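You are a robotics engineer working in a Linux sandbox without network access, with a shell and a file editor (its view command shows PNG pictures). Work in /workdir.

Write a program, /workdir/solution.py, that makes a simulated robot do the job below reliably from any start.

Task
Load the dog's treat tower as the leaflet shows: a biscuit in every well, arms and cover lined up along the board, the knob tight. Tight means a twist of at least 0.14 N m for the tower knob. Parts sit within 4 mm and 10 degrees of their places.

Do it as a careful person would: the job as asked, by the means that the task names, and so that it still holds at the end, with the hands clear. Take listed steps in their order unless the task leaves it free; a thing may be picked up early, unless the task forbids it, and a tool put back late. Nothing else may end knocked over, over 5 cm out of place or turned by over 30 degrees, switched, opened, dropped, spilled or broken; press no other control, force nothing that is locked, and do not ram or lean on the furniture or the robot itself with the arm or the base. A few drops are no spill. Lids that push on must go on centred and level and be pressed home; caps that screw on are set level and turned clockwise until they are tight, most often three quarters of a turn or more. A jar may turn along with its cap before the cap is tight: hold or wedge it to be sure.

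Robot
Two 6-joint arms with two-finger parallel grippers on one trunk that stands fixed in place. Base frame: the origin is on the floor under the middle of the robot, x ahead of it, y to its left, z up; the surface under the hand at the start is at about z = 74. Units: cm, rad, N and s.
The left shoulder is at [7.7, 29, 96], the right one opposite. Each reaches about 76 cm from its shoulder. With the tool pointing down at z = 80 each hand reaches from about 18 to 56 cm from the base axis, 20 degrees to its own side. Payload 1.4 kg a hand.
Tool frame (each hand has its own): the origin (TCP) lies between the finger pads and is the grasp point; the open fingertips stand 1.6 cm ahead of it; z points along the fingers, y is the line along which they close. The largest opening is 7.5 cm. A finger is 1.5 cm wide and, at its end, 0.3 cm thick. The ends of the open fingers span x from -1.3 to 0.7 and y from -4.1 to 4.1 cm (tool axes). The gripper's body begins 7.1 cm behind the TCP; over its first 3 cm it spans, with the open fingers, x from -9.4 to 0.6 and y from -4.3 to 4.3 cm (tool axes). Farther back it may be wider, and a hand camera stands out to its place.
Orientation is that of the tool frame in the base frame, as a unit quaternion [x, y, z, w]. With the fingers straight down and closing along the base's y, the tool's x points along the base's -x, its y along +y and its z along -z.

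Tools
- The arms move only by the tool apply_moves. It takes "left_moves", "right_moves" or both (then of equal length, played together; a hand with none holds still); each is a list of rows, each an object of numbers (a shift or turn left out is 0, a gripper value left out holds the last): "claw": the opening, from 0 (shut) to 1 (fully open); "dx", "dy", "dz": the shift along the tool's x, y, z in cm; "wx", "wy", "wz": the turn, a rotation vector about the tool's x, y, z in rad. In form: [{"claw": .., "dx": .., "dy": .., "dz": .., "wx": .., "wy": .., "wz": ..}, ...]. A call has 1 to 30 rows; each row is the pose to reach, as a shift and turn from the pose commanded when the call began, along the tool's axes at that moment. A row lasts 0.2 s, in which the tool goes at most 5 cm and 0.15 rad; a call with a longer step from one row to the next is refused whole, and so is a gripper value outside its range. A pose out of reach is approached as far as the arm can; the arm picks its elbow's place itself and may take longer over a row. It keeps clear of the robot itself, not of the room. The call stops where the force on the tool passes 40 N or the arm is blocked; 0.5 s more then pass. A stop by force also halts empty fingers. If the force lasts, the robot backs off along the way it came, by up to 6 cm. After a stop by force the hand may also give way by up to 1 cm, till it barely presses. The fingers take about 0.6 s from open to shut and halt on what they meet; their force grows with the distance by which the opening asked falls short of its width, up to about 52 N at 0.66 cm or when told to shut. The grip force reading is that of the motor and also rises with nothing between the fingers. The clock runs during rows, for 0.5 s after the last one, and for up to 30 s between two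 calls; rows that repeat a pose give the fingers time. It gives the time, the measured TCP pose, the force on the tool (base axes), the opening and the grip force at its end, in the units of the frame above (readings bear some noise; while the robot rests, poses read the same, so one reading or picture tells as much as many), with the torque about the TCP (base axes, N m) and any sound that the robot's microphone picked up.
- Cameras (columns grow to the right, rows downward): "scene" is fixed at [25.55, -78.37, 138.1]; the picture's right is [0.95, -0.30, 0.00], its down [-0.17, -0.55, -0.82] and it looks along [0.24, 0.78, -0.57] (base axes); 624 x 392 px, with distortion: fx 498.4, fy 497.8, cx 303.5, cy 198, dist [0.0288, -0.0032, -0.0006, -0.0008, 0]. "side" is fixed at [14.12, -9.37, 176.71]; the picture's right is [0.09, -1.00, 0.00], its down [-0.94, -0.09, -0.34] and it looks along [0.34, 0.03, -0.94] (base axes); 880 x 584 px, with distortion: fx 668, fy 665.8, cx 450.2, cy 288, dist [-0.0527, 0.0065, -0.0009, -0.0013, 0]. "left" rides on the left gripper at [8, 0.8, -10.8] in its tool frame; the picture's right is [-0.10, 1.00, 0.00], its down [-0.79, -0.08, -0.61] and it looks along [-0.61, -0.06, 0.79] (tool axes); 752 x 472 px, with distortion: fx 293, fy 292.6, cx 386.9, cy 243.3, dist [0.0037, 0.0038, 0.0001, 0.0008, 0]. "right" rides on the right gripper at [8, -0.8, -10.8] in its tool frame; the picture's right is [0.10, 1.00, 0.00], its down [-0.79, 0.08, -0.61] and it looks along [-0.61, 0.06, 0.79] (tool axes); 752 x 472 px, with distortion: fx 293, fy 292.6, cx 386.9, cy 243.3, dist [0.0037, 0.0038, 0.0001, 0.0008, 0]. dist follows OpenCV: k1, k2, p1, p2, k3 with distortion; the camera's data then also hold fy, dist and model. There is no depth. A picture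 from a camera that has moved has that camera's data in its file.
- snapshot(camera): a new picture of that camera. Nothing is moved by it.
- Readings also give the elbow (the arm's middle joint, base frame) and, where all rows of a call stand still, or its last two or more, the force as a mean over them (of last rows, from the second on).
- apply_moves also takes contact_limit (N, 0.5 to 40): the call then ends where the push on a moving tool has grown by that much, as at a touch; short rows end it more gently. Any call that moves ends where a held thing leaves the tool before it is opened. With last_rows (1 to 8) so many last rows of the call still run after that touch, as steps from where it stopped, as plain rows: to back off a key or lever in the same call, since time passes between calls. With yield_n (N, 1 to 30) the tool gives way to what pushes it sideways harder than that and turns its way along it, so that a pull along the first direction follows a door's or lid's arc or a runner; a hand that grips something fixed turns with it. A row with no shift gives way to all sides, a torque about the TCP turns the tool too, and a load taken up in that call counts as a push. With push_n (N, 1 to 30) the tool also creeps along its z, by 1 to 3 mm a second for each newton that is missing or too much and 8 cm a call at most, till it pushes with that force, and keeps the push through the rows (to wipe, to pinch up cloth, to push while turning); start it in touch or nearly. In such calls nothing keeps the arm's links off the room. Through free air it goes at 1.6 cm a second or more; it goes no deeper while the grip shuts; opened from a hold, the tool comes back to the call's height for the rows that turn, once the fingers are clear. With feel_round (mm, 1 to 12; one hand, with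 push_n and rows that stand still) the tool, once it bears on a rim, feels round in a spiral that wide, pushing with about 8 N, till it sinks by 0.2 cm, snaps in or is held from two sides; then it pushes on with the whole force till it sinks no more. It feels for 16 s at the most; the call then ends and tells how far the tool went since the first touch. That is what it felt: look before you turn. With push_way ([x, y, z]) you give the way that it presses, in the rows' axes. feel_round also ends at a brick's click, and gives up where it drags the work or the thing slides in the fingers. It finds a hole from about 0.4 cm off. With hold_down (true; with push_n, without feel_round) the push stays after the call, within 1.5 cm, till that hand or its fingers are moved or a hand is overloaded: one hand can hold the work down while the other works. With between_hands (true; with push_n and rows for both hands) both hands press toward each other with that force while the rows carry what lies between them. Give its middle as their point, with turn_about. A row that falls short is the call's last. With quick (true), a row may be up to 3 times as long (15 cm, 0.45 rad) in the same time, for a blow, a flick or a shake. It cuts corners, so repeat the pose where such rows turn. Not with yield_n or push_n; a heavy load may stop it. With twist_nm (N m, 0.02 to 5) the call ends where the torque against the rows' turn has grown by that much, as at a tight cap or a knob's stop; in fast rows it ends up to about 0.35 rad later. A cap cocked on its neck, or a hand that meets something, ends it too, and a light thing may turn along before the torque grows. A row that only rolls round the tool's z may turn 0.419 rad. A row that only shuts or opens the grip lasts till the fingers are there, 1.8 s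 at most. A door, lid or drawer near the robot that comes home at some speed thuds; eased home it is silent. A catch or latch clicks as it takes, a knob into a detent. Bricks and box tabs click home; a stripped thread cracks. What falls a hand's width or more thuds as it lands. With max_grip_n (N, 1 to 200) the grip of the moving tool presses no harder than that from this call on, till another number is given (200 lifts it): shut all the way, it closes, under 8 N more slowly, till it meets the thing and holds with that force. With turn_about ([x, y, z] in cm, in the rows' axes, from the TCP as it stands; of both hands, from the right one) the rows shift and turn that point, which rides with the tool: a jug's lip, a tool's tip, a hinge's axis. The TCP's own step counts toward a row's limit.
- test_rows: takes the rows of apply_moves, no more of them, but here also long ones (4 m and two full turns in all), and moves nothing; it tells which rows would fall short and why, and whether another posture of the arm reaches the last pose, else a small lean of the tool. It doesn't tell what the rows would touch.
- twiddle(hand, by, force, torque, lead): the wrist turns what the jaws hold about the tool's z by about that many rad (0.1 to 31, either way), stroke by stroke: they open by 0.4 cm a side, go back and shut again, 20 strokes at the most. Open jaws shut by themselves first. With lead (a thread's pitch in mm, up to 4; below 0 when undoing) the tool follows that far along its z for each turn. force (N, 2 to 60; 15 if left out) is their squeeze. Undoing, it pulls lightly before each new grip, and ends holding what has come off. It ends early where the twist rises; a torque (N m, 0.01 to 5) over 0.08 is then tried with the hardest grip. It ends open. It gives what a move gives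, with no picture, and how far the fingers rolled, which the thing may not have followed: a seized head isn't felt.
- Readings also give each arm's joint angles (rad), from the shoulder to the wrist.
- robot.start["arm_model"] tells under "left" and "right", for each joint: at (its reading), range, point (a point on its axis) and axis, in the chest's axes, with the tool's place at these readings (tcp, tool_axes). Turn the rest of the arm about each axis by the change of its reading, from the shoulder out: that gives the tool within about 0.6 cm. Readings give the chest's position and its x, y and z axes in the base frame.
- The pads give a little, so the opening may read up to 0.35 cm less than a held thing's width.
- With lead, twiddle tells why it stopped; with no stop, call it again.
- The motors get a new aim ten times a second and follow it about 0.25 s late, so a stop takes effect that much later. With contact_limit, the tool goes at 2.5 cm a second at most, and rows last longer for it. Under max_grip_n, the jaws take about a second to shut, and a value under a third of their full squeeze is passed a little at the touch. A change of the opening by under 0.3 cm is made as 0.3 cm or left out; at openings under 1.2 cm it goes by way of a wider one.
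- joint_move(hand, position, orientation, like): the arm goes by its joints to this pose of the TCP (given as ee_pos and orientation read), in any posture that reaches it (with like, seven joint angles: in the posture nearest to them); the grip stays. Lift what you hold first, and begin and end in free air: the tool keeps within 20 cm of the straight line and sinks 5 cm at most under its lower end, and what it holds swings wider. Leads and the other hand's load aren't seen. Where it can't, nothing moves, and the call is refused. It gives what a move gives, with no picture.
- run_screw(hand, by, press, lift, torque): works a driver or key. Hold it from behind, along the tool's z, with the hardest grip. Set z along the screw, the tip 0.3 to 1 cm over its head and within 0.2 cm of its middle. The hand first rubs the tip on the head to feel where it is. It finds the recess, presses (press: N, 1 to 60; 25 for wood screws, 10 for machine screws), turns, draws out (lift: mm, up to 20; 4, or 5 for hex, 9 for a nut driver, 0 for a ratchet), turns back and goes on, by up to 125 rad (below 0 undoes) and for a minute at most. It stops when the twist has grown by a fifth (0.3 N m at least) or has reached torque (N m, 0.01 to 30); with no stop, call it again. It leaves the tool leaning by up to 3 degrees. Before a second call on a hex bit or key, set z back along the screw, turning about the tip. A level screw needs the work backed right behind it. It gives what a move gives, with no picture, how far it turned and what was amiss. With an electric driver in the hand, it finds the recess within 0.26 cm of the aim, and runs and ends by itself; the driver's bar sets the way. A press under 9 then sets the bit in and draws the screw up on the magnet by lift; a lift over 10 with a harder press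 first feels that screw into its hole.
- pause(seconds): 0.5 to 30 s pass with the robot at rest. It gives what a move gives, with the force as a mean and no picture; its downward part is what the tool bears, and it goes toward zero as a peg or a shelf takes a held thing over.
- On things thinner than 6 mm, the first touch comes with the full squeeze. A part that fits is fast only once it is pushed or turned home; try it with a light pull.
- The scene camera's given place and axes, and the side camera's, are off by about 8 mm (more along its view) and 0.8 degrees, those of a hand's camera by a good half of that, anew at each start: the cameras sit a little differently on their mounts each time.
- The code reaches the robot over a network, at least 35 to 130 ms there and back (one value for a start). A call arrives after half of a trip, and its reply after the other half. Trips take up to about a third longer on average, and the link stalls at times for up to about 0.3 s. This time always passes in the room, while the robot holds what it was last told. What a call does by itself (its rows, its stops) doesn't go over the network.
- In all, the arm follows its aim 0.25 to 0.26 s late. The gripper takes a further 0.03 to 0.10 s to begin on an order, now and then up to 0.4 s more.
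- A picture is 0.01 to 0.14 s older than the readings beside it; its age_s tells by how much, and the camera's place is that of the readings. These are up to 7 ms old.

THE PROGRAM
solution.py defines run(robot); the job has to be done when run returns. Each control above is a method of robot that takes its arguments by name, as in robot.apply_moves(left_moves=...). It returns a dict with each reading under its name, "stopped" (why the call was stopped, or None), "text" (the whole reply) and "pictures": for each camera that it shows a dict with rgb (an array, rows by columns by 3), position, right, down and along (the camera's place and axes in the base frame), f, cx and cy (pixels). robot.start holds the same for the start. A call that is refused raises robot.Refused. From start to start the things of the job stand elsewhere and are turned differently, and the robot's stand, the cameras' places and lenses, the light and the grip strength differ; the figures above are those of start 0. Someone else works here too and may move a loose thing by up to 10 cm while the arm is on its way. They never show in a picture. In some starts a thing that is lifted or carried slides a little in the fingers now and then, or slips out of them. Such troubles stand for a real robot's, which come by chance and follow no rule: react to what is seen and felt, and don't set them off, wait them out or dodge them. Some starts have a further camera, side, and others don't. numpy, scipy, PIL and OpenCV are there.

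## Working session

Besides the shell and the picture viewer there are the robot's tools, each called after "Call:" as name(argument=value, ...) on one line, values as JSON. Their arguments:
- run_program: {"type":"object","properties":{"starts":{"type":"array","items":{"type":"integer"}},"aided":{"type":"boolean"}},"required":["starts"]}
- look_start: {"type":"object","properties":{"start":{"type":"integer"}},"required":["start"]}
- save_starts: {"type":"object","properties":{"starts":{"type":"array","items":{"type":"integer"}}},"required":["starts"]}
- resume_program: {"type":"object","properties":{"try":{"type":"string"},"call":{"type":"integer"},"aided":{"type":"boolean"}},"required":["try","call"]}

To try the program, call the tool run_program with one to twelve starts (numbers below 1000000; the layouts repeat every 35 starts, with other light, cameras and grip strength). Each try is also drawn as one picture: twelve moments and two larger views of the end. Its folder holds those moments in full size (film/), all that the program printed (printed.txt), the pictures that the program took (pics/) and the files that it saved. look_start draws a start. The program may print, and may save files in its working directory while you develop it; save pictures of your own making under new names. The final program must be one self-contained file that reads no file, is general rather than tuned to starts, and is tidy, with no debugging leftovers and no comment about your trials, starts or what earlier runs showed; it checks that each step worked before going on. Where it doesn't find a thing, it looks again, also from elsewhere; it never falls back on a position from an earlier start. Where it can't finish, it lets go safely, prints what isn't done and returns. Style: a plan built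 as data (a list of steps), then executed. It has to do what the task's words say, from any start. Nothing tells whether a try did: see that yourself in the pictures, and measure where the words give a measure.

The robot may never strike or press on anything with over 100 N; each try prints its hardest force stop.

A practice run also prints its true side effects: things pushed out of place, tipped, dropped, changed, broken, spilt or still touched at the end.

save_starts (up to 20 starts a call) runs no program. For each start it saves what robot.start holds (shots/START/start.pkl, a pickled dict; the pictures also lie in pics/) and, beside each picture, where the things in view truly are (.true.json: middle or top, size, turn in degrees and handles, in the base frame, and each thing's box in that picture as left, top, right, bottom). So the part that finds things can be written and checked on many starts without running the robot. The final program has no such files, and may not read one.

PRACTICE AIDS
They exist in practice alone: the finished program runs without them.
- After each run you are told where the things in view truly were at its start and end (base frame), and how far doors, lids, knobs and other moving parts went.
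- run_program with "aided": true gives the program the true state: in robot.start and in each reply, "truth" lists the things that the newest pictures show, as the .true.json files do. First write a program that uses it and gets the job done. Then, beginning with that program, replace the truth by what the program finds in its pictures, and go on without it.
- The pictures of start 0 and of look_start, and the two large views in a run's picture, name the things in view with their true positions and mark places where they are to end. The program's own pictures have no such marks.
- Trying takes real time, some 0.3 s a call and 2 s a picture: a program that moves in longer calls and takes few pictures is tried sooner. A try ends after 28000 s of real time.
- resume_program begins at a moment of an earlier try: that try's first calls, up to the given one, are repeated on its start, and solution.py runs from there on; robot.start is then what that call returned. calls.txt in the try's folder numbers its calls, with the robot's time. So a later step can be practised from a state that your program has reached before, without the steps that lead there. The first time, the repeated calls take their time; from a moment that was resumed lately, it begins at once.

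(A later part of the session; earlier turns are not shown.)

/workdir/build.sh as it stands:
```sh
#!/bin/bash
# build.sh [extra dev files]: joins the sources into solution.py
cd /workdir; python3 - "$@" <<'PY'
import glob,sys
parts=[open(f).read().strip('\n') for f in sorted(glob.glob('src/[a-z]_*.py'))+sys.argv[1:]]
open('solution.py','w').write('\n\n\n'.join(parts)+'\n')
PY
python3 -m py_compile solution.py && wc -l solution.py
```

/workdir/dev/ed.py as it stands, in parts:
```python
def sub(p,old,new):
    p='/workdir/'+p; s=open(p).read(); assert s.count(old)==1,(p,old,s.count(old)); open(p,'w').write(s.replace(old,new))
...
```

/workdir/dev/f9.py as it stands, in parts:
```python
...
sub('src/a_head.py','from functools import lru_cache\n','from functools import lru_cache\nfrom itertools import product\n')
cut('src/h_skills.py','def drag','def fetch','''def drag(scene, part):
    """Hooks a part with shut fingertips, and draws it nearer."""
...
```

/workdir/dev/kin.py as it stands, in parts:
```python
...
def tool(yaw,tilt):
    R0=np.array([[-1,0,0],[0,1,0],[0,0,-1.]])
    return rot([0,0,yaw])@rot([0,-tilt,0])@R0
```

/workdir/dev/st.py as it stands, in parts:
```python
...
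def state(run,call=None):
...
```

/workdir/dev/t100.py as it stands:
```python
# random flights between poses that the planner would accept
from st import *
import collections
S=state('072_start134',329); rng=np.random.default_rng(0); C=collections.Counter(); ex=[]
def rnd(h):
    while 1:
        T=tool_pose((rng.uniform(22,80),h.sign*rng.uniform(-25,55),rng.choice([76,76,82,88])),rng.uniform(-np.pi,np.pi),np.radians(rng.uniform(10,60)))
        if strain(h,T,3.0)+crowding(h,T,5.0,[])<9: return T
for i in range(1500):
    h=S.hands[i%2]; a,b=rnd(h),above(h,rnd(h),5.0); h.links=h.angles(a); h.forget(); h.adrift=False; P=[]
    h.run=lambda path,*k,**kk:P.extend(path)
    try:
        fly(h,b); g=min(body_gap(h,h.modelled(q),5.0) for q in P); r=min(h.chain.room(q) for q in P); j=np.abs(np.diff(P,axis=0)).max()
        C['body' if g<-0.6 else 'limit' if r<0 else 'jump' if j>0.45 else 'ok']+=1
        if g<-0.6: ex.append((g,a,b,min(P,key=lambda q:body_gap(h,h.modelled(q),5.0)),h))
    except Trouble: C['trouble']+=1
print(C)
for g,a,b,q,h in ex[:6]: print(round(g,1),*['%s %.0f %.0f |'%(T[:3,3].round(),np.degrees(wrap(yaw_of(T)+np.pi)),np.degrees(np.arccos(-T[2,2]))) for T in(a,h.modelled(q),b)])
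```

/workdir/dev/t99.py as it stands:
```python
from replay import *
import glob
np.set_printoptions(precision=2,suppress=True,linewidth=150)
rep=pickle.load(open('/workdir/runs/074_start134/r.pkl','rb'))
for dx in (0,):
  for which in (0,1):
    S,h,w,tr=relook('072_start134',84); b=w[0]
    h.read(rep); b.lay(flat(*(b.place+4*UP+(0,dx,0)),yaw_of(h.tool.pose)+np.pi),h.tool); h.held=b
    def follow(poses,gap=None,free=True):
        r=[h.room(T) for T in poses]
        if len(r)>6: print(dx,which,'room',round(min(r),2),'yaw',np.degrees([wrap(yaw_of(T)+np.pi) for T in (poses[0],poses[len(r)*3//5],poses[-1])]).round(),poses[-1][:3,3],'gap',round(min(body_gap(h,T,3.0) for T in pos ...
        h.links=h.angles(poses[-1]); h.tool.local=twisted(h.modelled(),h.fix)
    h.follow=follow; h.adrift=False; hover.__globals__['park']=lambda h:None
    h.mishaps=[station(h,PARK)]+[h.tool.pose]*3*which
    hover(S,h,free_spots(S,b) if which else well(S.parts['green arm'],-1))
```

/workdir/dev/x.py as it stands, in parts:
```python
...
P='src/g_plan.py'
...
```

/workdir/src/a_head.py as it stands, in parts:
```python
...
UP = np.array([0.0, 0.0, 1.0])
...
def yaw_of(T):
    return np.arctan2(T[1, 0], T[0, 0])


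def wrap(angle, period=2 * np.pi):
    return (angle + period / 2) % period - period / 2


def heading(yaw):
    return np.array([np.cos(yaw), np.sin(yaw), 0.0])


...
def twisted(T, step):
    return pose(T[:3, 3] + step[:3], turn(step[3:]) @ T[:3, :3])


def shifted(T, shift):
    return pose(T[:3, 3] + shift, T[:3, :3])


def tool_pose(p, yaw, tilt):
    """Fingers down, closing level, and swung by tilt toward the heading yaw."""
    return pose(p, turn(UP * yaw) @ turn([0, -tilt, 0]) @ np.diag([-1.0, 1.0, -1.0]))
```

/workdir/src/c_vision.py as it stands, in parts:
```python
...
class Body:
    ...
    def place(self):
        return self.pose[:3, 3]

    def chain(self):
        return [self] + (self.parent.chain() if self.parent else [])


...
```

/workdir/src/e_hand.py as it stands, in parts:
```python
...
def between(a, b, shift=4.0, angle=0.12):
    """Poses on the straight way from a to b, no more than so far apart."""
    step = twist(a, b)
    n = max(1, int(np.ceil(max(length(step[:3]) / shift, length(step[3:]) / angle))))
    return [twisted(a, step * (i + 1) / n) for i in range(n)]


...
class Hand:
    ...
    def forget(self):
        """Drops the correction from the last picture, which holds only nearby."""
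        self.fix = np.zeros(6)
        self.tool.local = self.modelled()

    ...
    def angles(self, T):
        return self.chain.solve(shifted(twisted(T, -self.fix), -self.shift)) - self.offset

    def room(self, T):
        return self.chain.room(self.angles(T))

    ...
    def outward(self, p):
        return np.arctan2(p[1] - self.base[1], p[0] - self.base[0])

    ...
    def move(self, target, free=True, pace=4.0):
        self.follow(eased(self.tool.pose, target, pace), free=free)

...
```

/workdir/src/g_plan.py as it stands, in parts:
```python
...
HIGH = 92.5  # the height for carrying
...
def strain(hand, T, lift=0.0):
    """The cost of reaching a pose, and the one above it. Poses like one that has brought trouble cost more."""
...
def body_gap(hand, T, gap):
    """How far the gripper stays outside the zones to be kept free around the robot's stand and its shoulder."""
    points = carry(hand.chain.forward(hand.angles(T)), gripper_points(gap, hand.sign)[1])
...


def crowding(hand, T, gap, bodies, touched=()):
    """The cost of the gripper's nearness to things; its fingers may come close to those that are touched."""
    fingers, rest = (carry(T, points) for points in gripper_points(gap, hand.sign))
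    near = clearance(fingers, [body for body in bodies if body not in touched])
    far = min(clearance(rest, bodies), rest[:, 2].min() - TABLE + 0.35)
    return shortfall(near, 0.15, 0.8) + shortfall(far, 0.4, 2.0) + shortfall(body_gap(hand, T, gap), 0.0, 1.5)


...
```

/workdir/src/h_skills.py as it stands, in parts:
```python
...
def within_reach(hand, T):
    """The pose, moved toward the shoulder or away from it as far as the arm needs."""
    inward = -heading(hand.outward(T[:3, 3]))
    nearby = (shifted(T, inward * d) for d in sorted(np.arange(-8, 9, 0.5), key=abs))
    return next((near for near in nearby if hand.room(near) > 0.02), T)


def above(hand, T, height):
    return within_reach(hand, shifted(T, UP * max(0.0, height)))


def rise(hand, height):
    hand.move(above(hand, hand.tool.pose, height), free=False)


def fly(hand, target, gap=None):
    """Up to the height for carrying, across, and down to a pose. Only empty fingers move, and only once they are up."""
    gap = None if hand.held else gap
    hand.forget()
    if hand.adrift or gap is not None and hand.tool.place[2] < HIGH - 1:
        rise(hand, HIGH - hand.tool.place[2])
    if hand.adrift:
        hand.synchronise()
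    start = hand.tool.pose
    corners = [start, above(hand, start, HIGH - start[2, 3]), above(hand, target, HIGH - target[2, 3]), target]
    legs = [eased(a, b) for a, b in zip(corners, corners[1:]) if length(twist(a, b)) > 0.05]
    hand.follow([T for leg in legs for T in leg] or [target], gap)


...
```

```bash
cd /workdir && cat src/g_plan.py; cat src/z_main.py
```

```text
# ---------------------------------------------------------------- planning
TILTS = np.radians([10, 15, 20, 25, 30, 35, 40, 45, 48, 51, 54, 55.5])
TOWER_TILTS = np.radians(np.arange(25, 66, 5))
TIP = np.array([0.7, 0.0, 1.6])  # the fingertips' lowest corner, in the tool's frame
HIGH = 92.5  # the height for carrying
STAND_EDGE = (14.5, 84.0)  # x and z of the front edge of the robot's stand
RELAY = 2.0  # the cost of laying a thing down on its way, to take it anew
TRAIL = 12.0  # the way over which a drawn part swings into line
# Where shut fingertips hook a part: an arm in its well, the cover beside its waist.
HOOKS = {"arm": [(-WELL_AT, 0, ARM_H - 0.9)], "cover": [(-3.4, 3.5, 0.5), (-3.4, -3.5, 0.5)]}
SKEW, CAGE = np.radians(30), 2 * END_R + 0.3
# For each kind of thing: the fingertips' height above its foot, and the tilt (degrees) that suits it.
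HOLDS = {"arm": (0.3, 25), "cover": (0.3, 25), "biscuit": (0.35, 42), "knob": (0.7, 45)}
WIDTHS = {"arm": WAIST, "cover": WAIST, "biscuit": 3.0, "knob": 3.9}


def clearance(points, bodies):
    """How far points stay from the bodies, which are taken to reach down to the table."""
    least, points = 5.0, np.atleast_2d(points)
    for body in bodies:
        local = carry(inverse(body.pose), points)
        for solid in body.shape.solids:
            near = local[np.linalg.norm((local - solid.middle)[:, :2], axis=1) < solid.radius + 2.5]
            if len(near):
                least = min(least, (near @ solid.uppers[:, :3].T + solid.uppers[:, 3]).max(1).min())
    return least


def pinch(point, tilt, yaw=0.0):
    """The tool's pose with the lowest corner of its fingertips at a point."""
    T = tool_pose(point, yaw, tilt)
    return shifted(T, -T[:3, :3] @ TIP)


def shortfall(margin, least, ample):
    return np.inf if margin < least else 4 * max(0.0, 1 - margin / ample) ** 2


def strain(hand, T, lift=0.0):
    """The cost of reaching a pose, and the one above it. Poses like one that has brought trouble cost more."""
    room = hand.reach(T)
    if room <= 0:
        return np.inf
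    doubt = sum(np.exp(-length(twist(P, T) / (3, 3, 30, 0.3, 0.3, 0.3)) ** 2) for P in hand.mishaps)
    return shortfall(min(room, hand.reach(shifted(T, UP * lift))) if lift else room, 0.0, 0.3) + doubt


def body_gap(hand, T, gap):
    """How far the gripper stays outside the zones to be kept free around the robot's stand and its shoulder."""
    points = carry(hand.chain.forward(hand.angles(T)), gripper_points(gap, hand.sign)[1])
    stand = np.linalg.norm((points[:, ::2] - STAND_EDGE).clip(0), axis=1).min() - 3.1
    return min(stand, np.linalg.norm((points - hand.base)[:, :2], axis=1).min() - 9.0)


def crowding(hand, T, gap, bodies, touched=()):
    """The cost of the gripper's nearness to things; its fingers may come close to those that are touched."""
    fingers, rest = (carry(T, points) for points in gripper_points(gap, hand.sign))
    near = clearance(fingers, [body for body in bodies if body not in touched])
    far = min(clearance(rest, bodies), rest[:, 2].min() - TABLE + 0.35)
    return shortfall(near, 0.15, 0.8) + shortfall(far, 0.4, 2.0) + shortfall(body_gap(hand, T, gap), 0.0, 1.5)


def leaning(tilt, liked):
    return ((np.degrees(tilt) - liked) / 20) ** 2


def easiest(options, further):
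    """The cheapest of (cost, option) pairs; the further cost is worked out only where it may matter."""
    least, best = np.inf, None
    for cost, option in sorted(options, key=lambda pair: pair[0]):
        if cost < least and (total := cost + further(option)) < least:
            least, best = total, option
    return least, best


def grips(thing):
    """Ways to hold a thing, each a cost and the tool's pose in the thing's frame."""
    height, liked = HOLDS[thing.kind]
    return [(leaning(tilt, liked), pinch((-0.3, 0, height), tilt)) for tilt in TILTS]


def openings(thing):
    return [round(WIDTHS[thing.kind] + more, 1) for more in (2.0, 1.2)]


def best_pick(scene, hand, thing, grip, at):
    """The cost of taking a thing that lies at a pose, and the turn and the opening to take it with."""
    turns = np.arange(SYMMETRY[thing.kind]) * 2 * np.pi / SYMMETRY[thing.kind]
    costs = [(strain(hand, at @ flat(0, 0, 0, a) @ grip, 4.0), a) for a in turns]
    options = [(cost + 0.5 * i, (a, gap)) for cost, a in costs for i, gap in enumerate(openings(thing))]
    return easiest(options, lambda o: crowding(hand, at @ flat(0, 0, 0, o[0]) @ grip, o[1], scene.bodies(thing)))


class Goal:
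    """Where a thing may be let go: poses in a body's frame (or the base's), each with its cost."""

    def __init__(self, body, lift, options):
        self.body, self.lift, self.options = body, lift, options

    def pose(self, local, lift=0.0):
        return shifted(self.body.pose @ local if self.body else local, UP * lift)

    def best(self, scene, hand, thing, grip):
        """The cost of bringing a thing here with a grip, and the pose to give it."""
        options = [(cost + strain(hand, self.pose(T) @ grip, self.lift), T) for cost, T in self.options]
        gap, touched = openings(thing)[1], [self.body] + [p for p in scene.things if p.parent is not None]
        return easiest(options, lambda T: crowding(hand, self.pose(T) @ grip, gap, scene.bodies(thing), touched))


def best_carry(scene, thing, goal, at=None):
    """The cost of the best way to take a thing (and bring it to a goal), and its hand, grip, turn and opening."""
    picks = []
    for hand in scene.hands:
        for cost, grip in grips(thing):
            more, how = best_pick(scene, hand, thing, grip, thing.pose if at is None else at)
            if how:
                picks.append((cost + more, (hand, grip, *how)))
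    return easiest(picks, lambda way: goal.best(scene, way[0], thing, way[1])[0] if goal else 0.0)


def room_at(scene, thing, T):
    """How far a thing that lay at a pose would be from the others."""
    rim = np.vstack([solid.points[::4] for solid in thing.shape.solids]) * (1, 1, 0)
    return clearance(carry(T, rim), scene.bodies(thing))


def free_spots(scene, thing, goal=None):
    """Bare places on the table, each with the cost of taking the thing from there on to a goal."""
    spots = [flat(x, y, TABLE, yaw) for x in range(30, 56, 5) for y in range(-30, 31, 5)
             for yaw in (TURNS[:18:3] if thing.shape.long else [0])]
    spots = [T for T in spots if T[0, 3] > 34 * thing.shape.long and room_at(scene, thing, T) > 2.0]
    costs = [best_carry(scene, thing, goal, T)[0] if goal else 0.0 for T in spots]
    turns = TURNS[::18] if thing.shape.long else TURNS[::2]
    return Goal(None, 3.0, [(cost, T @ flat(0, 0, 0, yaw)) for cost, T in zip(costs, spots) if cost < np.inf
                            for yaw in turns])


def best_take(scene, thing, goal):
    """The best way, if there is any, to take a thing: for a goal, or for a place from which that is much easier."""
    cost, way = best_carry(scene, thing, goal)
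    if cost > RELAY + best_carry(scene, thing, None)[0]:
        relayed, other = best_carry(scene, thing, free_spots(scene, thing, goal))
        if cost > RELAY + relayed:
            return other
    return way


def relay(scene, hand, goal):
    """Places to lay the held thing down at, if it is much easier to bring to a goal from there."""
    thing, grip = hand.held, inverse(hand.held.local)
    cost = goal.best(scene, hand, thing, grip)[0]
    if cost > RELAY:
        spots = free_spots(scene, thing, goal)
        if cost > RELAY + spots.best(scene, hand, thing, grip)[0]:
            return spots
    return None


class Pull:
    """Shut fingertips at a point of a long part, which draw its end at -x so far toward a heading."""

    def __init__(self, hand, lying, hook, first, way, distance):
        self.hand, self.lying, self.hook, self.first, self.way, self.distance = hand, lying, hook, first, way, distance
        self.shift = heading(way) * distance

    def outcome(self, share=1.0):
        """Where the part comes to lie, as it swings into line behind the fingers."""
        across = np.tan(wrap(yaw_of(self.lying) - self.way - np.pi) / 2) * np.exp(-share * self.distance / TRAIL)
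        x, y, _ = carry(self.lying, self.hook) + share * self.shift
        return flat(x, y, TABLE, self.way + np.pi + 2 * np.arctan(across)) @ pose(-np.r_[self.hook[:2], 0])


def best_pull(scene, part):
    """The best way, if there is any, to draw a part to where it can be taken."""
    options, others = [], scene.bodies(part)
    for hand, end, hook in product(scene.hands, (0, np.pi), HOOKS[part.kind]):
        lying = part.pose @ flat(0, 0, 0, end)
        tips = carry(lying, hook)
        poses = [(leaning(tilt, 35), pinch(tips, tilt, hand.outward(tips))) for tilt in TILTS]
        cost, first = easiest(poses, lambda T: strain(hand, T, 3.0) + crowding(hand, T, 0.0, others))
        ways = hand.outward(tips) + np.pi + np.linspace(-0.8, 0.8, 5)
        if hook[1]:
            ways = [way for way in ways if 0.7 < wrap(way - yaw_of(lying) - np.pi) * np.sign(hook[1]) < 1.9]
        options += [(cost + 0.2 * distance, Pull(hand, lying, hook, first, way, distance))
                    for way in ways for distance in (5, 8, 11, 14)]

    def further(pull):
        if min(room_at(scene, part, pull.outcome(share)) for share in np.linspace(0.3, 1, 5)) < 0.8:
            return np.inf
        last = shifted(pull.first, pull.shift)
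        return (strain(pull.hand, last, 3.0) + crowding(pull.hand, last, 0.0, others)
                + best_carry(scene, part, None, pull.outcome())[0])

    return easiest(options, further)[1]


def askew(part):
    return wrap(yaw_of(part.local), np.pi)


class Sweep:
    """The fingers' way along with a part's near end, around the post: behind that end to push it, or else around it."""

    def __init__(self, scene, hand, height, start, end, tilt, pushing):
        self.scene, self.hand, self.height, self.start, self.end, self.tilt = scene, hand, height, start, end, tilt
        self.way = np.sign(end - start) * pushing
        self.gap = 0.0 if pushing else FULL_GAP

    def pose(self, yaw, back=0.0):
        T = self.scene.board.pose @ flat(0, 0, self.height, yaw)
        centre = carry(T, (-WELL_AT, 0, 0))
        skew = wrap(self.hand.outward(centre) - yaw_of(T))
        around, toward = yaw_of(T) + (np.array([0, skew]) if skew * self.way < 0 else np.clip([skew, skew], -SKEW, SKEW))
        tips = carry(flat(*centre, around), (-back, self.way * (END_R + 0.45), 0))
        return pinch(tips - 0.35 * heading(toward), self.tilt, toward)

    def entry(self):
        """Where the fingers come down, clear of the part."""
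        return self.pose(self.start - 0.2 * self.way, 0.0 if self.way else END_R)

    def path(self, step=0.02):
        """In small steps, as a part that is swivelled fast drags the one below along."""
        return [self.pose(yaw) for yaw in np.linspace(self.start, self.end, int(abs(self.end - self.start) / step) + 2)]


def best_sweep(scene, height, yaw, pushed=None):
    """The best way, if there is any, to bring what lies at a turn in line."""
    sweeps = [Sweep(scene, hand, height, start, end, tilt, pushed is not None)
              for hand in scene.hands for end in (0, np.pi) for tilt in TOWER_TILTS
              for start in (end + wrap(yaw - end), end + wrap(yaw + np.pi - end)) if abs(start - end) < 2.2]
    options = [(leaning(s.tilt, 42) + 0.5 * abs(s.start - s.end)
                + max(strain(s.hand, T, 3.0) for T in (s.entry(), s.pose(s.start), s.pose(s.end))), s) for s in sweeps]
    touched = [thing for thing in scene.things if thing.parent is not None] + [scene.board]

    def further(s):
        landing = crowding(s.hand, s.entry(), s.gap, scene.bodies(), [scene.board, pushed] if pushed else touched)
        return max(landing, *(crowding(s.hand, T, s.gap, scene.bodies(), touched) for T in s.path(0.09)[::-4]))

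    return easiest(options, further)[1]


def best_gather(scene, layers):
    """The best way to bring several parts in line at once, if their ends fit between the fingers."""
    turns = np.array([askew(part) for part in layers])
    if np.ptp(turns) > 0.35 or np.abs(turns).max() > 0.45:
        return None
    return best_sweep(scene, layers[0].local[2, 3] + layers[0].shape.height / 2, (turns.min() + turns.max()) / 2)


class Stroke:
    """The fingers' way around the knob on the post, clockwise through an arc that faces the hand's shoulder."""

    def __init__(self, scene, hand, tilt, arc):
        self.knob, self.hand, self.tilt, self.arc = scene.parts["knob"], hand, tilt, arc

    def pose(self, turned):
        yaw = self.hand.outward(self.knob.place) + self.arc / 2 - turned
        return flat(*self.knob.place, yaw) @ pinch((-0.3, 0, HOLDS["knob"][0]), self.tilt)

    def path(self, start, end):
        return [self.pose(turned) for turned in np.linspace(start, end, int(abs(end - start) / 0.07) + 3)[1:]]


def best_stroke(scene):
    """The cost of the best way to turn the knob, and that way."""
    strokes = [Stroke(scene, hand, tilt, arc) for hand in scene.hands for tilt in TOWER_TILTS
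               for arc in np.radians([90, 75, 60, 45, 30])]
    options = [(leaning(s.tilt, 42) + 5 / s.arc + max(strain(s.hand, s.pose(t), 3.0) for t in (0, s.arc)), s) for s in strokes]
    gap, touched = openings(scene.parts["knob"])[0], [scene.board, scene.post, *scene.parts.values()]
    return easiest(options, lambda s: max(crowding(s.hand, T, gap, scene.bodies(), touched) for T in s.path(0, s.arc)[::-4]))
# ---------------------------------------------------------------- the plan
PLAN = [
    ("look the table over", survey),
    ("blue arm onto the post", thread, "blue arm"),
    ("blue arm in line", line_up, 3.0),
    ("first biscuit into the blue arm", fill, "blue arm", 1),
    ("second biscuit into the blue arm", fill, "blue arm", -1),
    ("yellow arm onto the post", thread, "yellow arm"),
    ("yellow arm in line", line_up, 3.0),
    ("first biscuit into the yellow arm", fill, "yellow arm", 1),
    ("second biscuit into the yellow arm", fill, "yellow arm", -1),
    ("green arm onto the post", thread, "green arm"),
    ("green arm in line", line_up, 3.0),
    ("first biscuit into the green arm", fill, "green arm", 1),
    ("second biscuit into the green arm", fill, "green arm", -1),
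    ("cover onto the post", thread, "cover"),
    ("arms and cover in line", line_up, 1.5),
    ("knob onto the stud", set_knob),
    ("knob tight", tighten),
]
ATTEMPTS = 7


def attempt(scene, title, step, *details):
    """Carries out a step; after trouble it sorts itself out and begins the step again, in another way if it can."""
    for count in range(ATTEMPTS):
        try:
            if step not in (survey, withdraw):
                free_hands(scene, keep=count != ATTEMPTS // 2)
                find_missing(scene)
            step(scene, *details)
            return True
        except (Trouble, scene.robot.Refused) as trouble:
            print(f"{title}: {trouble}")
            for hand in scene.hands:
                hand.mishaps.append(hand.tool.pose)
                hand.adrift |= not hand.held  # a stop changes the idle hand's command as well
    return False


def run(robot):
    scene = Scene(robot)
    steps = list(PLAN)
    while steps and attempt(scene, *steps[0]):
        steps.pop(0)
    if not attempt(scene, "hands clear", withdraw):
        steps.append(("hands clear",))
    print("Not done: " + ", ".join(step[0] for step in steps) if steps else "The treat tower is loaded.")
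```

```bash
cd /workdir && cat src/a_head.py src/d_arm.py; cat dev/st.py dev/ed.py dev/wrap.py
```

```text
"""Loads the dog's treat tower: arm, two biscuits (three times), cover, knob."""
from functools import lru_cache
from itertools import product

import cv2
import numpy as np
from scipy.optimize import least_squares
from scipy.spatial import ConvexHull
from scipy.spatial.transform import Rotation

# ---------------------------------------------------------------- sizes (cm)
TABLE = 74.0
BOARD_L, BOARD_W, BOARD_H, BOARD_CORNER = 28.0, 17.0, 3.25, 2.25
POST_R, POST_H, STUD_R, STUD_TOP = 0.79, 11.65, 0.38, 12.9
END_R, WAIST, WELL_AT, WELL_R, WELL_DEPTH, HOLE_R = 2.91, 4.0, 6.8, 2.0, 1.8, 0.84
ARM_H, COVER_H = 2.4, 1.4
BISCUIT_R, BISCUIT_H = 1.48, 1.43
KNOB_R, KNOB_H = 1.95, 2.35
HOLE_BEVEL, ARM_BEVEL, BOARD_BEVEL = 0.07, 0.08, 0.35
FULL_GAP = 7.5
UP = np.array([0.0, 0.0, 1.0])
TURNS = np.radians(np.arange(0, 360, 10))


# ---------------------------------------------------------------- poses
def turn(v):
    return cv2.Rodrigues(np.asarray(v, float))[0]


def turn_vector(R):
    return Rotation.from_matrix(R).as_rotvec()


def pose(p=(0, 0, 0), R=np.eye(3)):
    T = np.eye(4)
    T[:3, :3], T[:3, 3] = R, p
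    return T


def flat(x, y, z, yaw=0.0):
    return pose((x, y, z), turn(UP * yaw))


def inverse(T):
    return pose(-T[:3, :3].T @ T[:3, 3], T[:3, :3].T)


def carry(T, points):
    return np.asarray(points, float) @ T[:3, :3].T + T[:3, 3]


def yaw_of(T):
    return np.arctan2(T[1, 0], T[0, 0])


def wrap(angle, period=2 * np.pi):
    return (angle + period / 2) % period - period / 2


def heading(yaw):
    return np.array([np.cos(yaw), np.sin(yaw), 0.0])


def length(v):
    return float(np.linalg.norm(v))


def twist(T, target):
    """The shift and the turn, in base axes, that lead from one pose to another."""
    return np.r_[target[:3, 3] - T[:3, 3], turn_vector(target[:3, :3] @ T[:3, :3].T)]


def twisted(T, step):
    return pose(T[:3, 3] + step[:3], turn(step[3:]) @ T[:3, :3])


def shifted(T, shift):
    return pose(T[:3, 3] + shift, T[:3, :3])


def tool_pose(p, yaw, tilt):
    """Fingers down, closing level, and swung by tilt toward the heading yaw."""
    return pose(p, turn(UP * yaw) @ turn([0, -tilt, 0]) @ np.diag([-1.0, 1.0, -1.0]))


# ---------------------------------------------------------------- kinematics
STRAIGHT = 0.34  # the elbow's angle in a stretched arm


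def cross(a, b):
    return np.array([a[1] * b[2] - a[2] * b[1], a[2] * b[0] - a[0] * b[2], a[0] * b[1] - a[1] * b[0]])


def angle_about(axis, a, b):
    """The turn about an axis that leads from one direction to another."""
    return np.arctan2(axis @ cross(a, b), a @ b - (a @ axis) * (b @ axis))


class Chain:
    """The six moving joints of one arm: swing, shoulder, elbow, and the wrist's pitch, yaw and roll."""

    def __init__(self, start, side):
        model = start["arm_model"][side]
        chest = pose(start["chest position"], np.array(start["chest axes"]).T)
        self.moving = [i for i, (low, high) in enumerate(model["range"]) if high > low]
        self.rest = np.array(model["at"])[self.moving]
        self.low, self.high = np.array(model["range"])[self.moving].T
        self.points = p = carry(chest, np.array(model["point"])[self.moving])
        axes = np.array(model["axis"])[self.moving] @ chest[:3, :3].T
        self.axes = a = axes / np.linalg.norm(axes, axis=1)[:, None]
        self.tool = chest @ pose(model["tcp"], Rotation.from_matrix(np.array(model["tool_axes"]).T).as_matrix())
        self.wrist = p[5] + a[5] * ((p[4] - p[5]) @ a[5])

    def links(self, q):
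        """How each link has moved from its rest."""
        T, out = np.eye(4), []
        for point, axis, angle in zip(self.points, self.axes, q - self.rest):
            R = turn(axis * angle)
            T = T @ pose(point - R @ point, R)
            out.append(T)
        return np.array(out)

    def forward(self, q):
        return self.links(q)[-1] @ self.tool

    def joints(self, q):
        """The tool's pose, and each joint's place and axis."""
        links = self.links(q)
        places = np.einsum("nij,nj->ni", links[:, :3, :3], self.points) + links[:, :3, 3]
        return links[-1] @ self.tool, places, np.einsum("nij,nj->ni", links[:, :3, :3], self.axes)

    def jacobian(self, q):
        T, places, axes = self.joints(q)
        return T, np.vstack([np.cross(axes, T[:3, 3] - places).T, axes.T])

    def solve(self, target):
        """The joint angles for a pose, elbow up; the arm stretches toward one that is too far."""
        p, a = self.points, self.axes
        motion = target @ inverse(self.tool)
        wrist = carry(motion, self.wrist)
        swing = angle_about(a[0], self.wrist - p[0], wrist - p[0])
        back = turn(-swing * a[0])
        wrist, R = back @ (wrist - p[0]) + p[0], back @ motion[:3, :3]
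        along = R @ a[5]
        sideways = a[1] * np.sign(cross(a[4], a[5]) @ a[1])
        yaw = np.arcsin(np.clip(along @ sideways, -1, 1)) - np.arcsin(a[5] @ sideways)
        yawed = turn(a[4] * yaw)
        pitch = angle_about(a[1], yawed @ a[5], along)
        pitched = turn(a[1] * pitch)
        roll = angle_about(a[5], a[4], (pitched @ yawed).T @ R @ a[4])
        span = wrist - pitched @ (self.wrist - p[3]) - p[1]
        upper, fore = p[2] - p[1], p[3] - p[2]
        bend = np.arccos(np.clip((span @ span - upper @ upper - fore @ fore) / (2 * length(upper) * length(fore)), -1, 1))
        elbow = bend - angle_about(a[1], upper, fore)
        shoulder = angle_about(a[1], upper + turn(a[1] * elbow) @ fore, span)
        return self.rest + [swing, shoulder, elbow, pitch - shoulder - elbow, yaw, roll]

    def room(self, q):
        """How far the joints are from their stops, and the elbow from being straight."""
        return min((q - self.low).min(), (self.high - q).min(), (q[2] - STRAIGHT) / 2)


from replay import *
import glob
def state(run,call=None):
    d='/workdir/runs/'+run; f=sorted(glob.glob(d+'/state_*.pkl'))[-1] if call is None else d+'/state_%04d.pkl'%call
    st=pickle.load(open(f,'rb'))[0]; S=Scene(Fake(pickle.load(open(d+'/start.pkl','rb'))))
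    for h,dd in zip(S.hands,st['hands']):
        for k,v in dd.items(): setattr(h,k,v)
        h.camera.local=dd['mount']; h.forget()
    for t,(known,local,parent) in zip(S.things,st['things']):
        t.known,t.local=known,local
        t.parent=None if parent is None else S.things[parent] if parent>=0 else S.hands[parent+2].tool
        if parent is not None and parent<0: S.hands[parent+2].held=t
    return S
def sub(p,old,new):
    p='/workdir/'+p; s=open(p).read(); assert s.count(old)==1,(p,old,s.count(old)); open(p,'w').write(s.replace(old,new))
def cut(p,a,b,new):
    p='/workdir/'+p; s=open(p).read(); i=s.index(a); j=s.index(b,i) if b else len(s); open(p,'w').write(s[:i]+new+s[j:])


# ================= development logging
import pickle as _pk, time as _tm, os as _os
np.set_printoptions(precision=2, suppress=True, linewidth=170)
_F = open('log.txt', 'w'); _ST = dict(n=0, calls=0, t=0, truth=None, pic=None); _os.makedirs('looks', exist_ok=True)
def say(*a): print('%4d %5.0f' % (_ST['calls'], _ST['t']), *a, file=_F, flush=True)
class _Robot:
    def __init__(s, r): s.r, s.start, s.Refused = r, r.start, r.Refused
    def __getattr__(s, name):
        def call(**k):
            _ST['calls'] += 1
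            o = getattr(s.r, name)(**k); _ST['t'] = o.get('time', _ST['t']); _ST['last'] = _ST.get('last', {}) | o
            if name == 'snapshot': _ST['truth'] = o.get('truth'); _ST['pic'] = o['pictures'][k['camera']]
            if _ST.get('verbose') and name != 'snapshot':
                h = 'left' if 'left_moves' in k else 'right'; say('   ', name[:5], len(k.get(h + '_moves', [])), 'gap', o[h + '_finger_gap'], 'grip', o[h + '_grip_force'], 'z', o[h + '_ee_pos'][2], 'F', o[h + '_wrist_force'])
            if o.get('stopped'): say('STOP', o['stopped'])
            if 'out of reach' in o.get('text', ''): i = o['text'].index('out of reach'); say('SHORT', name, len(k.get('left_moves') or k.get('right_moves') or []), o['text'][max(0, i - 200):i + 200].replace('\n', ' '))
            for key in o:
                if 'sound' in key or 'heard' in key: say('SOUND', key, o[key])
            return o
        return call
_KEY = {'board': 'treat', 'blue arm': 'blue', 'yellow arm': 'yellow', 'green arm': 'green', 'cover': 'white', 'knob': 'tower', 'biscuit': 'dog'}
def _true(t):
    c = [x for x in _ST['truth'] or [] if x['name'].startswith(_KEY[t.name])]
    return min(c, key=lambda x: length(np.array(x['centre']) - carry(t.pose, (0, 0, t.shape.height / 2)))) if c else None
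def _tp(x): return flat(*x['centre'][:2], x['foot_top_z'][0], np.radians(x['yaw']))
def _state(S):
    return dict(laid=[t.laid for t in S.things], things=[(t.known, t.local, None if t.parent is None else S.things.index(t.parent) if t.parent in S.things else [h.tool for h in S.hands].index(t.parent) - 2) for t in S.things],
                hands=[{k: getattr(h, k) for k in ('errors', 'offset', 'shift', 'fix', 'links', 'motors', 'gap', 'home', 'aim', 'lead', 'adrift')} | dict(mount=h.camera.local) for h in S.hands])
_look = Scene.look
def look(S, hand, *wanted):
    st = _state(S); before = hand.tool.pose; t0 = _tm.process_time(); held = hand.held; was = held and held.local
    try: _look(S, hand, *wanted)
    finally:
        _ST['n'] += 1; p = dict(_ST['pic']); p['rgb'] = cv2.imencode('.jpg', p['rgb'], [1, 97])[1]
        _pk.dump((st, hand.side, [S.things.index(w) for w in wanted], p, _ST['truth']), open('looks/%03d.pkl' % _ST['n'], 'wb'))
        out = []; b = _true(S.board)
        for w in dict.fromkeys(wanted):
            x = _true(w); s = '%s %.2f/%d' % (w.name[:5], w.support, w.seen)
            if x and b and w.parent is not None:
                B = _tp(b); B = B @ flat(0, 0, 0, np.pi * (abs(wrap(yaw_of(B) - yaw_of(S.board.pose))) > 1.5))
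                e = inverse(S.board.pose) @ w.pose; c = carry(inverse(B), x['centre']); ec = carry(e, (0, 0, w.shape.height / 2))
                if w.shape.long and not w.held: s += ' yaw %.1f/%.0f' % (np.degrees(wrap(yaw_of(e), np.pi)), np.degrees(wrap(np.radians(x['yaw']) - yaw_of(B), np.pi)))
                else: s += ' est%s true%s yaw %.1f/%.0f tilt %.1f/%s' % (ec, c, np.degrees(wrap(yaw_of(e), np.pi)), np.degrees(wrap(np.radians(x['yaw']) - yaw_of(B), np.pi)), np.degrees(np.arccos(min(1, e[2, 2]))), x['tilt'])
            out.append(s)
        if held and held.held and length(twist(was, held.local) * [1, 1, 1, 5, 5, 5]) > 0.4: out.append('SLID %s' % ((inverse(was) @ held.local)[:3, 3].round(2),) + ' %.1f' % np.degrees(length(twist(was, held.local)[3:])))
        say(' look', _ST['n'], hand.side[0], 'd%s' % (twist(before, hand.tool.pose) * [1, 1, 1, 57, 57, 57]).round(1), *out, '%.1fs' % (_tm.process_time() - t0))
Scene.look = look
_calibrate = Scene.calibrate
def calibrate(S, shots):
    _pk.dump([(s.hand.side, s.links, s.gap, dict(s.picture, rgb=cv2.imencode('.jpg', s.picture['rgb'], [1, 97])[1])) for s in shots], open('survey_%04d.pkl' % _ST['calls'], 'wb'))
    return _calibrate(S, shots)
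Scene.calibrate = calibrate
_locate = Scene.locate
def locate(S, things, views, **k):
    many = len(views) > 1 and len(things) < 11; st = _state(S)
    if many: _pk.dump((st, [(s.hand.side, s.links, s.gap, dict(s.picture, rgb=cv2.imencode('.jpg', s.picture['rgb'], [1, 97])[1])) for s in views]), open('tour_%04d.pkl' % _ST['calls'], 'wb'))
    _locate(S, things, views, **k)
    for t, (known, local, _) in zip(S.things, st['things']):
        if t in things and len(things) < 11 and (many or not t.known or length(t.place - local[:3, 3]) > 1): say(' locate', t.name, len(views), 'from', local[:3, 3], 'to', t.known and t.place, t.parent and t.parent.name, '%.2f' % t.support)
Scene.locate = locate
def _restore(S, st):
    for h, d in zip(S.hands, st['hands']):
        for k, v in d.items(): setattr(h, k, v)
        h.camera.local = d['mount']; h.tool.local = twisted(h.modelled(), h.fix); h.held = None
    for t, (known, local, parent) in zip(S.things, st['things']):
        t.known, t.local = known, local
        t.parent = None if parent is None else S.things[parent] if parent >= 0 else S.hands[parent + 2].tool
        if parent is not None and parent < 0: S.hands[parent + 2].held = t
    for t, l in zip(S.things, st.get('laid') or [t.local for t in S.things]): t.laid = l
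_attempt = attempt
def attempt(scene, title, step, *d):
    say('STEP', step.__name__, *d); _ST['S'] = scene
    r = _attempt(scene, title, step, *d)
    if step is survey: say(' offsets', *[np.r_[np.degrees(h.offset), h.errors[6:]].round(1) for h in scene.hands], 'known', sum(t.known for t in scene.things))
    _pk.dump((_state(scene), _ST['calls']), open('state_%04d.pkl' % _ST['calls'], 'wb'))
    return r
_take = take
def take(scene, thing, hand, grip, *a):
    say(' take', thing.name, hand.side, 'tilt %.0f' % np.degrees(np.arccos(-grip[2, 2])), thing.place)
    try: _take(scene, thing, hand, grip, *a)
    finally: say('  gap', hand.gap, _ST['last'].get(hand.side + '_grip_force'))
_slide = slide_down
def slide_down(scene, hand, goal, local):
    c = _ST['calls']; _slide(scene, hand, goal, local); say(' slid in', _ST['calls'] - c, 'calls', twist(hand.held.pose, goal.pose(local)) * [1, 1, 1, 57, 57, 57], _ST['last'][hand.side + '_wrist_force'])
_sits = sits
def sits(scene, hand, goal, local, depth, **k):
    r = _sits(scene, hand, goal, local, depth, **k); say('  SITS' if r else '  SITS NOT', hand.held.name, depth, (inverse(goal.pose(local)) @ hand.held.pose)[:3, 3], _ST['last'][hand.side + '_wrist_force']); return r
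_come = come_down
def come_down(scene, w, layers):
    if w: say(' sweep', 'push' if w.way else 'gather %d' % len(layers), w.hand.side, np.degrees([w.start, w.end, w.tilt]).round())
    return _come(scene, w, layers)
_drag = drag
def drag(scene, part): say(' drag', part.name); _drag(scene, part)
_setd = set_down
def set_down(*a): say(' set_down'); _setd(*a)
_turn = turn_knob
def turn_knob(scene, stroke):
    M = []; h = stroke.hand
    def follow(*a, **k): Hand.follow(h, *a, **k); M.append(h.torque[2])
    h.follow = follow
    try: return _turn(scene, stroke)
    finally:
        del h.follow
        if M: say(' stroke', h.side[0], np.degrees([stroke.tilt, stroke.arc]).round(), 'left %.2f' % (stroke.knob.local[2, 3] - scene.top()), 'M %.2f %.2f' % (min(M), np.median(M)), M[-10:] if max(M) > 0.2 else max(M))
_init = Trouble.__init__
def _tinit(s, *a): say('TROUBLE', *a); _init(s, *a)
Trouble.__init__ = _tinit
_run = run
def run(robot):
    _ST['quiet'] = 1
    _pk.dump({k: v if k != 'pictures' else {c: dict(p, rgb=p['rgb'][::8, ::8].copy()) for c, p in v.items()} for k, v in robot.start.items() if k not in ('truth', 'text')}, open('start.pkl', 'wb'))
    _run(_Robot(robot)); say('END cpu %.0f' % _tm.process_time())
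```

```bash
cd /workdir && cp -r src src_old12 && cd dev && python3 - <<'E'
from ed import *
sub('src/h_skills.py','''def fly(hand, target, gap=None):
''','''def route(hand, a, b):
    """The corners of a way between two poses: straight, unless that overturns the wrist or leads near the robot."""
    middle = (a[:3, 3] + b[:3, 3]) / 2
    out = hand.outward(middle)
    easy = tool_pose(middle, out, np.arccos(-(a[2, 2] + b[2, 2]) / 2))
    ways = [[a, b]] + [[a, within_reach(hand, shifted(easy, heading(out) * d)), b] for d in (0, 5, 10)]

    def strains(way):
        poses = [T for c, d in zip(way, way[1:]) for T in between(c, d)]
        return max(max(0.0, -10 * hand.room(T), -body_gap(hand, T, hand.gap) - 0.5) for T in poses)

    return min(ways, key=strains)


def fly(hand, target, gap=None):
''')
sub('src/h_skills.py','''    corners = [start, above(hand, start, HIGH - start[2, 3]), above(hand, target, HIGH - target[2, 3]), target]
''','''    corners = [start, *route(hand, *(above(hand, T, HIGH - T[2, 3]) for T in (start, target))), target]
''')
E
cd .. && ./build.sh && cd dev && cat replay.py | head -40 && time python3 t100.py && python3 t99.py
```

```text
1933 solution.py
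from vis import *
import sys,vis
def restore(run,n):
    d='/workdir/runs/'+run
    st,side,wanted,p,tr=pickle.load(open(f'{d}/looks/{n:03d}.pkl','rb'))
    if os.path.exists(d+'/start.pkl'): start=pickle.load(open(d+'/start.pkl','rb'))
    else: start=load(int(run.split('start')[1]))
    S=Scene(Fake(start))
    for h,dd in zip(S.hands,st['hands']):
        for k,v in dd.items(): setattr(h,k,v)
        h.camera.local=dd['mount']; h.tool.local=twisted(h.modelled(),h.fix)
    for t,(known,local,parent) in zip(S.things,st['things']):
        t.known,t.local=known,local
        t.parent=None if parent is None else S.things[parent] if parent>=0 else S.hands[parent+2].tool
        if parent is not None and parent<0: S.hands[parent+2].held=t
    for t,l in zip(S.things,st.get('laid') or [t.local for t in S.things]): t.laid=l
    hand=S.hands[side=='right']; p=dict(p,rgb=cv2.imdecode(p['rgb'],1),cast=hand.cast); hand.picture=lambda:p
    return S,hand,[S.things[i] for i in wanted],tr
import os
_rf=Scene.refine
def _refine(S,*a,**k): S.edges=_rf(S,*a,**k); return S.edges
Scene.refine=_refine
def relook(run,n):
    S,hand,wanted,tr=restore(run,n)
    try: S.look(hand,*wanted)
    except Trouble as e: print(n,e)
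    return S,hand,wanted,tr
if __name__=='__main__':
    ims=[]
    for a in sys.argv[2:]:
        run,n=a.split(':') if ':' in a else (sys.argv[1],a)
        S,hand,wanted,tr=relook(run,int(n)); print(n,*['%s %.2f/%d'%(w.name,w.support,w.seen) for w in wanted])
        ims.append(draw(View(hand.picture(),hand.camera),[],1)[::-1,::-1] if not S.edges else draw(S.edges[0].view,S.edges,1)[::-1,::-1])
    mont(ims,'a.png',2,1)
Counter({'ok': 1478, 'trouble': 18, 'limit': 4})
0 0 room 0.24 yaw [-90.  11.  96.] [ 51.   -16.13  90.51] gap 11.7
0 1 room 0.1 yaw [-90.  39. 100.] [30.03 24.29 81.56] gap 6.8
real	0m53.749s
user	0m53.896s
sys	0m0.020s
```

```bash
cd /workdir/dev && cat > t101.py <<'E'
from st import *
import collections
np.set_printoptions(precision=2,suppress=True,linewidth=170)
S=state('072_start134',329); rng=np.random.default_rng(0); C=collections.Counter(); ex=[]
def rnd(h):
    while 1:
        T=tool_pose((rng.uniform(22,80),h.sign*rng.uniform(-25,55),rng.choice([76,76,82,88])),rng.uniform(-np.pi,np.pi),np.radians(rng.uniform(10,60)))
        if strain(h,T,3.0)+crowding(h,T,5.0,[])<9: return T
d=lambda h,T:'%s y%.0f t%.0f r%.2f |'%(T[:3,3].round(),np.degrees(wrap(yaw_of(T)+np.pi-h.outward(T[:3,3]))),np.degrees(np.arccos(-T[2,2])),h.room(T))
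print(S.hands[0].chain.low,S.hands[0].chain.high)
for i in range(1500):
    h=S.hands[i%2]; a,b=rnd(h),above(h,rnd(h),5.0); h.links=h.angles(a); h.forget(); h.adrift=False; P=[]
    h.follow=lambda poses,*k,**kk:P.extend(poses)
    fly(h,b); r=[h.room(T) for T in P]; k=int(np.argmin(r))
    if r[k]<0: print('%d/%d'%(k,len(P)),d(h,a),d(h,P[k]),d(h,b),h.angles(P[k]))
E
python3 t101.py
```

```text
[-2.58 -1.54  0.03 -1.54  0.03 -2.06] [3.02 2.06 3.05 1.54 3.11 2.06]
20/26 [41. 27. 82.] y106 t14 r0.24 | [29. -2. 92.] y105 t39 r-0.16 | [29. -2. 87.] y105 t39 r0.04 | [1.07 0.75 1.07 1.7  2.2  2.02]
0/32 [ 27. -21.  76.] y100 t38 r-0.00 | [ 27. -21.  77.] y100 t38 r-0.00 | [39. 14. 81.] y35 t32 r0.42 | [ 0.17  0.38  2.4   0.63  1.01 -2.06]
38/46 [52. 53. 76.] y-29 t29 r0.49 | [47. 45. 92.] y105 t32 r-0.32 | [47. 45. 81.] y105 t32 r0.09 | [-0.23  1.    0.58  1.86  2.09  1.97]
36/44 [59. 26. 88.] y-31 t43 r0.49 | [51. 27. 92.] y-99 t38 r-0.48 | [51. 27. 81.] y-99 t38 r0.07 | [-0.07  1.19  0.24  2.02  0.94 -1.97]
31/39 [ 50. -35.  76.] y5 t30 r0.81 | [ 50. -33.  92.] y-90 t55 r-0.12 | [ 50. -33.  81.] y-90 t55 r0.04 | [0.19 0.88 0.92 1.66 2.51 2.02]
8/50 [ 47. -24.  76.] y-91 t52 r0.01 | [ 47. -24.  92.] y-91 t52 r-0.02 | [ 64. -14.  81.] y44 t49 r0.38 | [0.42 0.72 1.19 1.56 2.47 2.05]
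44/52 [54. 48. 82.] y-55 t38 r0.46 | [49. 13. 92.] y-101 t35 r-0.48 | [49. 13. 81.] y-101 t35 r0.03 | [ 0.24  1.19  0.24  2.02  1.   -2.  ]
60/66 [27. 20. 82.] y-91 t32 r0.16 | [42. 45. 92.] y90 t56 r-0.15 | [42. 45. 87.] y90 t56 r0.03 | [-0.12  0.76  1.17  1.69  2.49  2.03]
8/36 [41.  8. 76.] y96 t50 r0.07 | [41.  8. 92.] y96 t50 r-0.20 | [63. 27. 81.] y-13 t40 r0.45 | [0.76 0.83 1.   1.73 2.4  1.99]
6/54 [ 30. -48.  76.] y114 t21 r-0.00 | [ 30. -48.  90.] y114 t21 r-0.00 | [ 40. -50.  81.] y-57 t22 r0.76 | [-0.69  0.17  1.93  1.19  1.29 -2.06]
8/29 [36. -6. 76.] y90 t51 r0.22 | [36. -6. 92.] y90 t51 r-0.45 | [43.  3. 81.] y28 t52 r0.88 | [1.06 1.23 0.24 1.98 2.45 1.84]
8/56 [45. 55. 76.] y88 t53 r0.19 | [45. 55. 92.] y88 t53 r-0.47 | [29. 37. 81.] y71 t12 r0.71 | [-0.32  1.24  0.24  2.    2.47  1.87]
3/25 [39. 40. 88.] y103 t36 r0.03 | [39. 40. 92.] y103 t36 r-0.03 | [48. 49. 81.] y42 t25 r0.57 | [-0.12  0.54  1.4   1.57  2.15  2.03]
44/52 [ 34. -20.  76.] y-35 t41 r0.38 | [41. -1. 92.] y97 t50 r-0.27 | [41. -1. 81.] y97 t50 r0.04 | [ 0.52  1.02  0.63  1.81  0.79 -2.02]
8/48 [30.  7. 76.] y-105 t31 r0.02 | [30.  7. 92.] y-105 t31 r-0.11 | [ 52. -31.  87.] y97 t13 r0.33 | [1.13 0.86 0.83 1.65 2.1  2.03]
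53/61 [60. 37. 76.] y58 t49 r0.37 | [49. 15. 92.] y-96 t39 r-0.47 | [49. 15. 81.] y-96 t39 r0.08 | [ 0.18  1.19  0.24  2.    0.92 -1.94]
53/59 [71. 35. 76.] y-27 t51 r0.15 | [27. -6. 92.] y-95 t44 r-0.18 | [27. -6. 87.] y-95 t44 r0.02 | [ 0.81  0.82  0.98  1.72  0.85 -2.02]
8/30 [43. 43. 76.] y-105 t32 r0.03 | [43. 43. 92.] y-105 t32 r-0.09 | [53. 11. 81.] y-56 t12 r0.07 | [-0.43  0.7   1.12  1.62  1.06 -2.03]
8/29 [53. 32. 76.] y-98 t38 r0.13 | [53. 32. 92.] y-98 t38 r-0.45 | [23. -3. 93.] y33 t12 r0.42 | [-0.18  1.2   0.24  1.98  0.95 -1.93]
5/49 [50. 47. 82.] y-92 t45 r0.06 | [50. 47. 92.] y-92 t45 r-0.42 | [39. 45. 81.] y44 t27 r0.85 | [-0.52  1.21  0.24  1.96  0.81 -1.86]
43/51 [65. 22. 76.] y-12 t54 r0.55 | [50. 34. 92.] y107 t33 r-0.52 | [50. 34. 81.] y107 t33 r0.04 | [0.03 1.18 0.24 2.05 2.1  2.02]
8/27 [53. 41. 76.] y88 t56 r-0.01 | [53. 41. 92.] y88 t56 r-0.46 | [40. 46. 81.] y35 t47 r0.76 | [0.01 1.26 0.24 2.   2.53 1.88]
```

```bash
cd /workdir/dev && python3 - <<'E'
from ed import *
sub('src/h_skills.py','''def route(hand, a, b):''','''def aloft(hand, T):
    """The pose at the height for carrying, turned toward straight ahead where the wrist needs that."""
    aside = wrap(yaw_of(T) + np.pi - hand.outward(T[:3, 3]))
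    poses = [above(hand, twisted(T, np.r_[0, 0, 0, -share * aside * UP]), HIGH - T[2, 3]) for share in (0, 0.15, 0.3, 0.5)]
    return next((P for P in poses if hand.room(P) > 0), poses[0])


def route(hand, a, b):''')
sub('src/h_skills.py','''        rise(hand, HIGH - hand.tool.place[2])
''','''        hand.move(aloft(hand, hand.tool.pose), free=False)
''')
sub('src/h_skills.py','''*route(hand, *(above(hand, T, HIGH - T[2, 3]) for T in (start, target))), target]''','''*route(hand, aloft(hand, start), aloft(hand, target)), target]''')
E
cd .. && ./build.sh && cd dev && python3 t101.py && python3 t100.py && python3 t99.py
```

```text
1940 solution.py
[-2.58 -1.54  0.03 -1.54  0.03 -2.06] [3.02 2.06 3.05 1.54 3.11 2.06]
0/32 [ 27. -21.  76.] y100 t38 r-0.00 | [ 27. -21.  77.] y100 t38 r-0.00 | [39. 14. 81.] y35 t32 r0.42 | [ 0.17  0.38  2.4   0.63  1.01 -2.06]
Counter({'ok': 1499, 'limit': 1})
0 0 room 0.24 yaw [-90.  11.  96.] [ 51.   -16.13  90.51] gap 11.7
0 1 room 0.1 yaw [-90.  39. 100.] [30.03 24.29 81.56] gap 6.8
```

```bash
cd /workdir && cat dev/lg.py dev/steps.py; ls runs | tail -20; wc -l runs/072_*/steps.txt
```

```text
_hrun = Hand.run
_G = open('steps.txt', 'w')
def hrun(h, path, gap=None, free=True):
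    m0, l0 = h.motors, h.links; want = path[-1] - l0; lead = dict(h.lead)
    _hrun(h, path, gap, free)
    print(_ST['calls'], len(path), int(free), *np.round(np.r_[want, h.motors - m0, lead[1], lead[-1], m0], 4), file=_G, flush=True)
Hand.run = hrun
import sys,numpy as np
A=np.loadtxt(sys.argv[1]+'/steps.txt')
for r in A:
    if r[1]==2 or len(sys.argv)>2: print(int(r[0]),int(r[1]),' '.join('%3d/%-3d'%(a,b) if abs(a)+abs(b)>0.9 else '   .   ' for a,b in zip((r[3:9]*1000).round(),(r[9:15]*1000).round())),'| sh %d %d el %d %d'%(r[16]*1000,r[22]*1000,r[17]*1000,r[23]*1000))
069_start120
069_start121
069_start122
069_start123
070_start121
071_start51
072_start121
072_start124
072_start125
072_start126
072_start127
072_start128
072_start129
072_start130
072_start131
072_start132
072_start133
072_start134
073_start134
074_start134
    571 runs/072_start121/steps.txt
    500 runs/072_start124/steps.txt
    508 runs/072_start125/steps.txt
    598 runs/072_start126/steps.txt
    530 runs/072_start127/steps.txt
    562 runs/072_start128/steps.txt
    537 runs/072_start129/steps.txt
    532 runs/072_start130/steps.txt
    600 runs/072_start131/steps.txt
    520 runs/072_start132/steps.txt
    558 runs/072_start133/steps.txt
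    175 runs/072_start134/steps.txt
   6191 total
```

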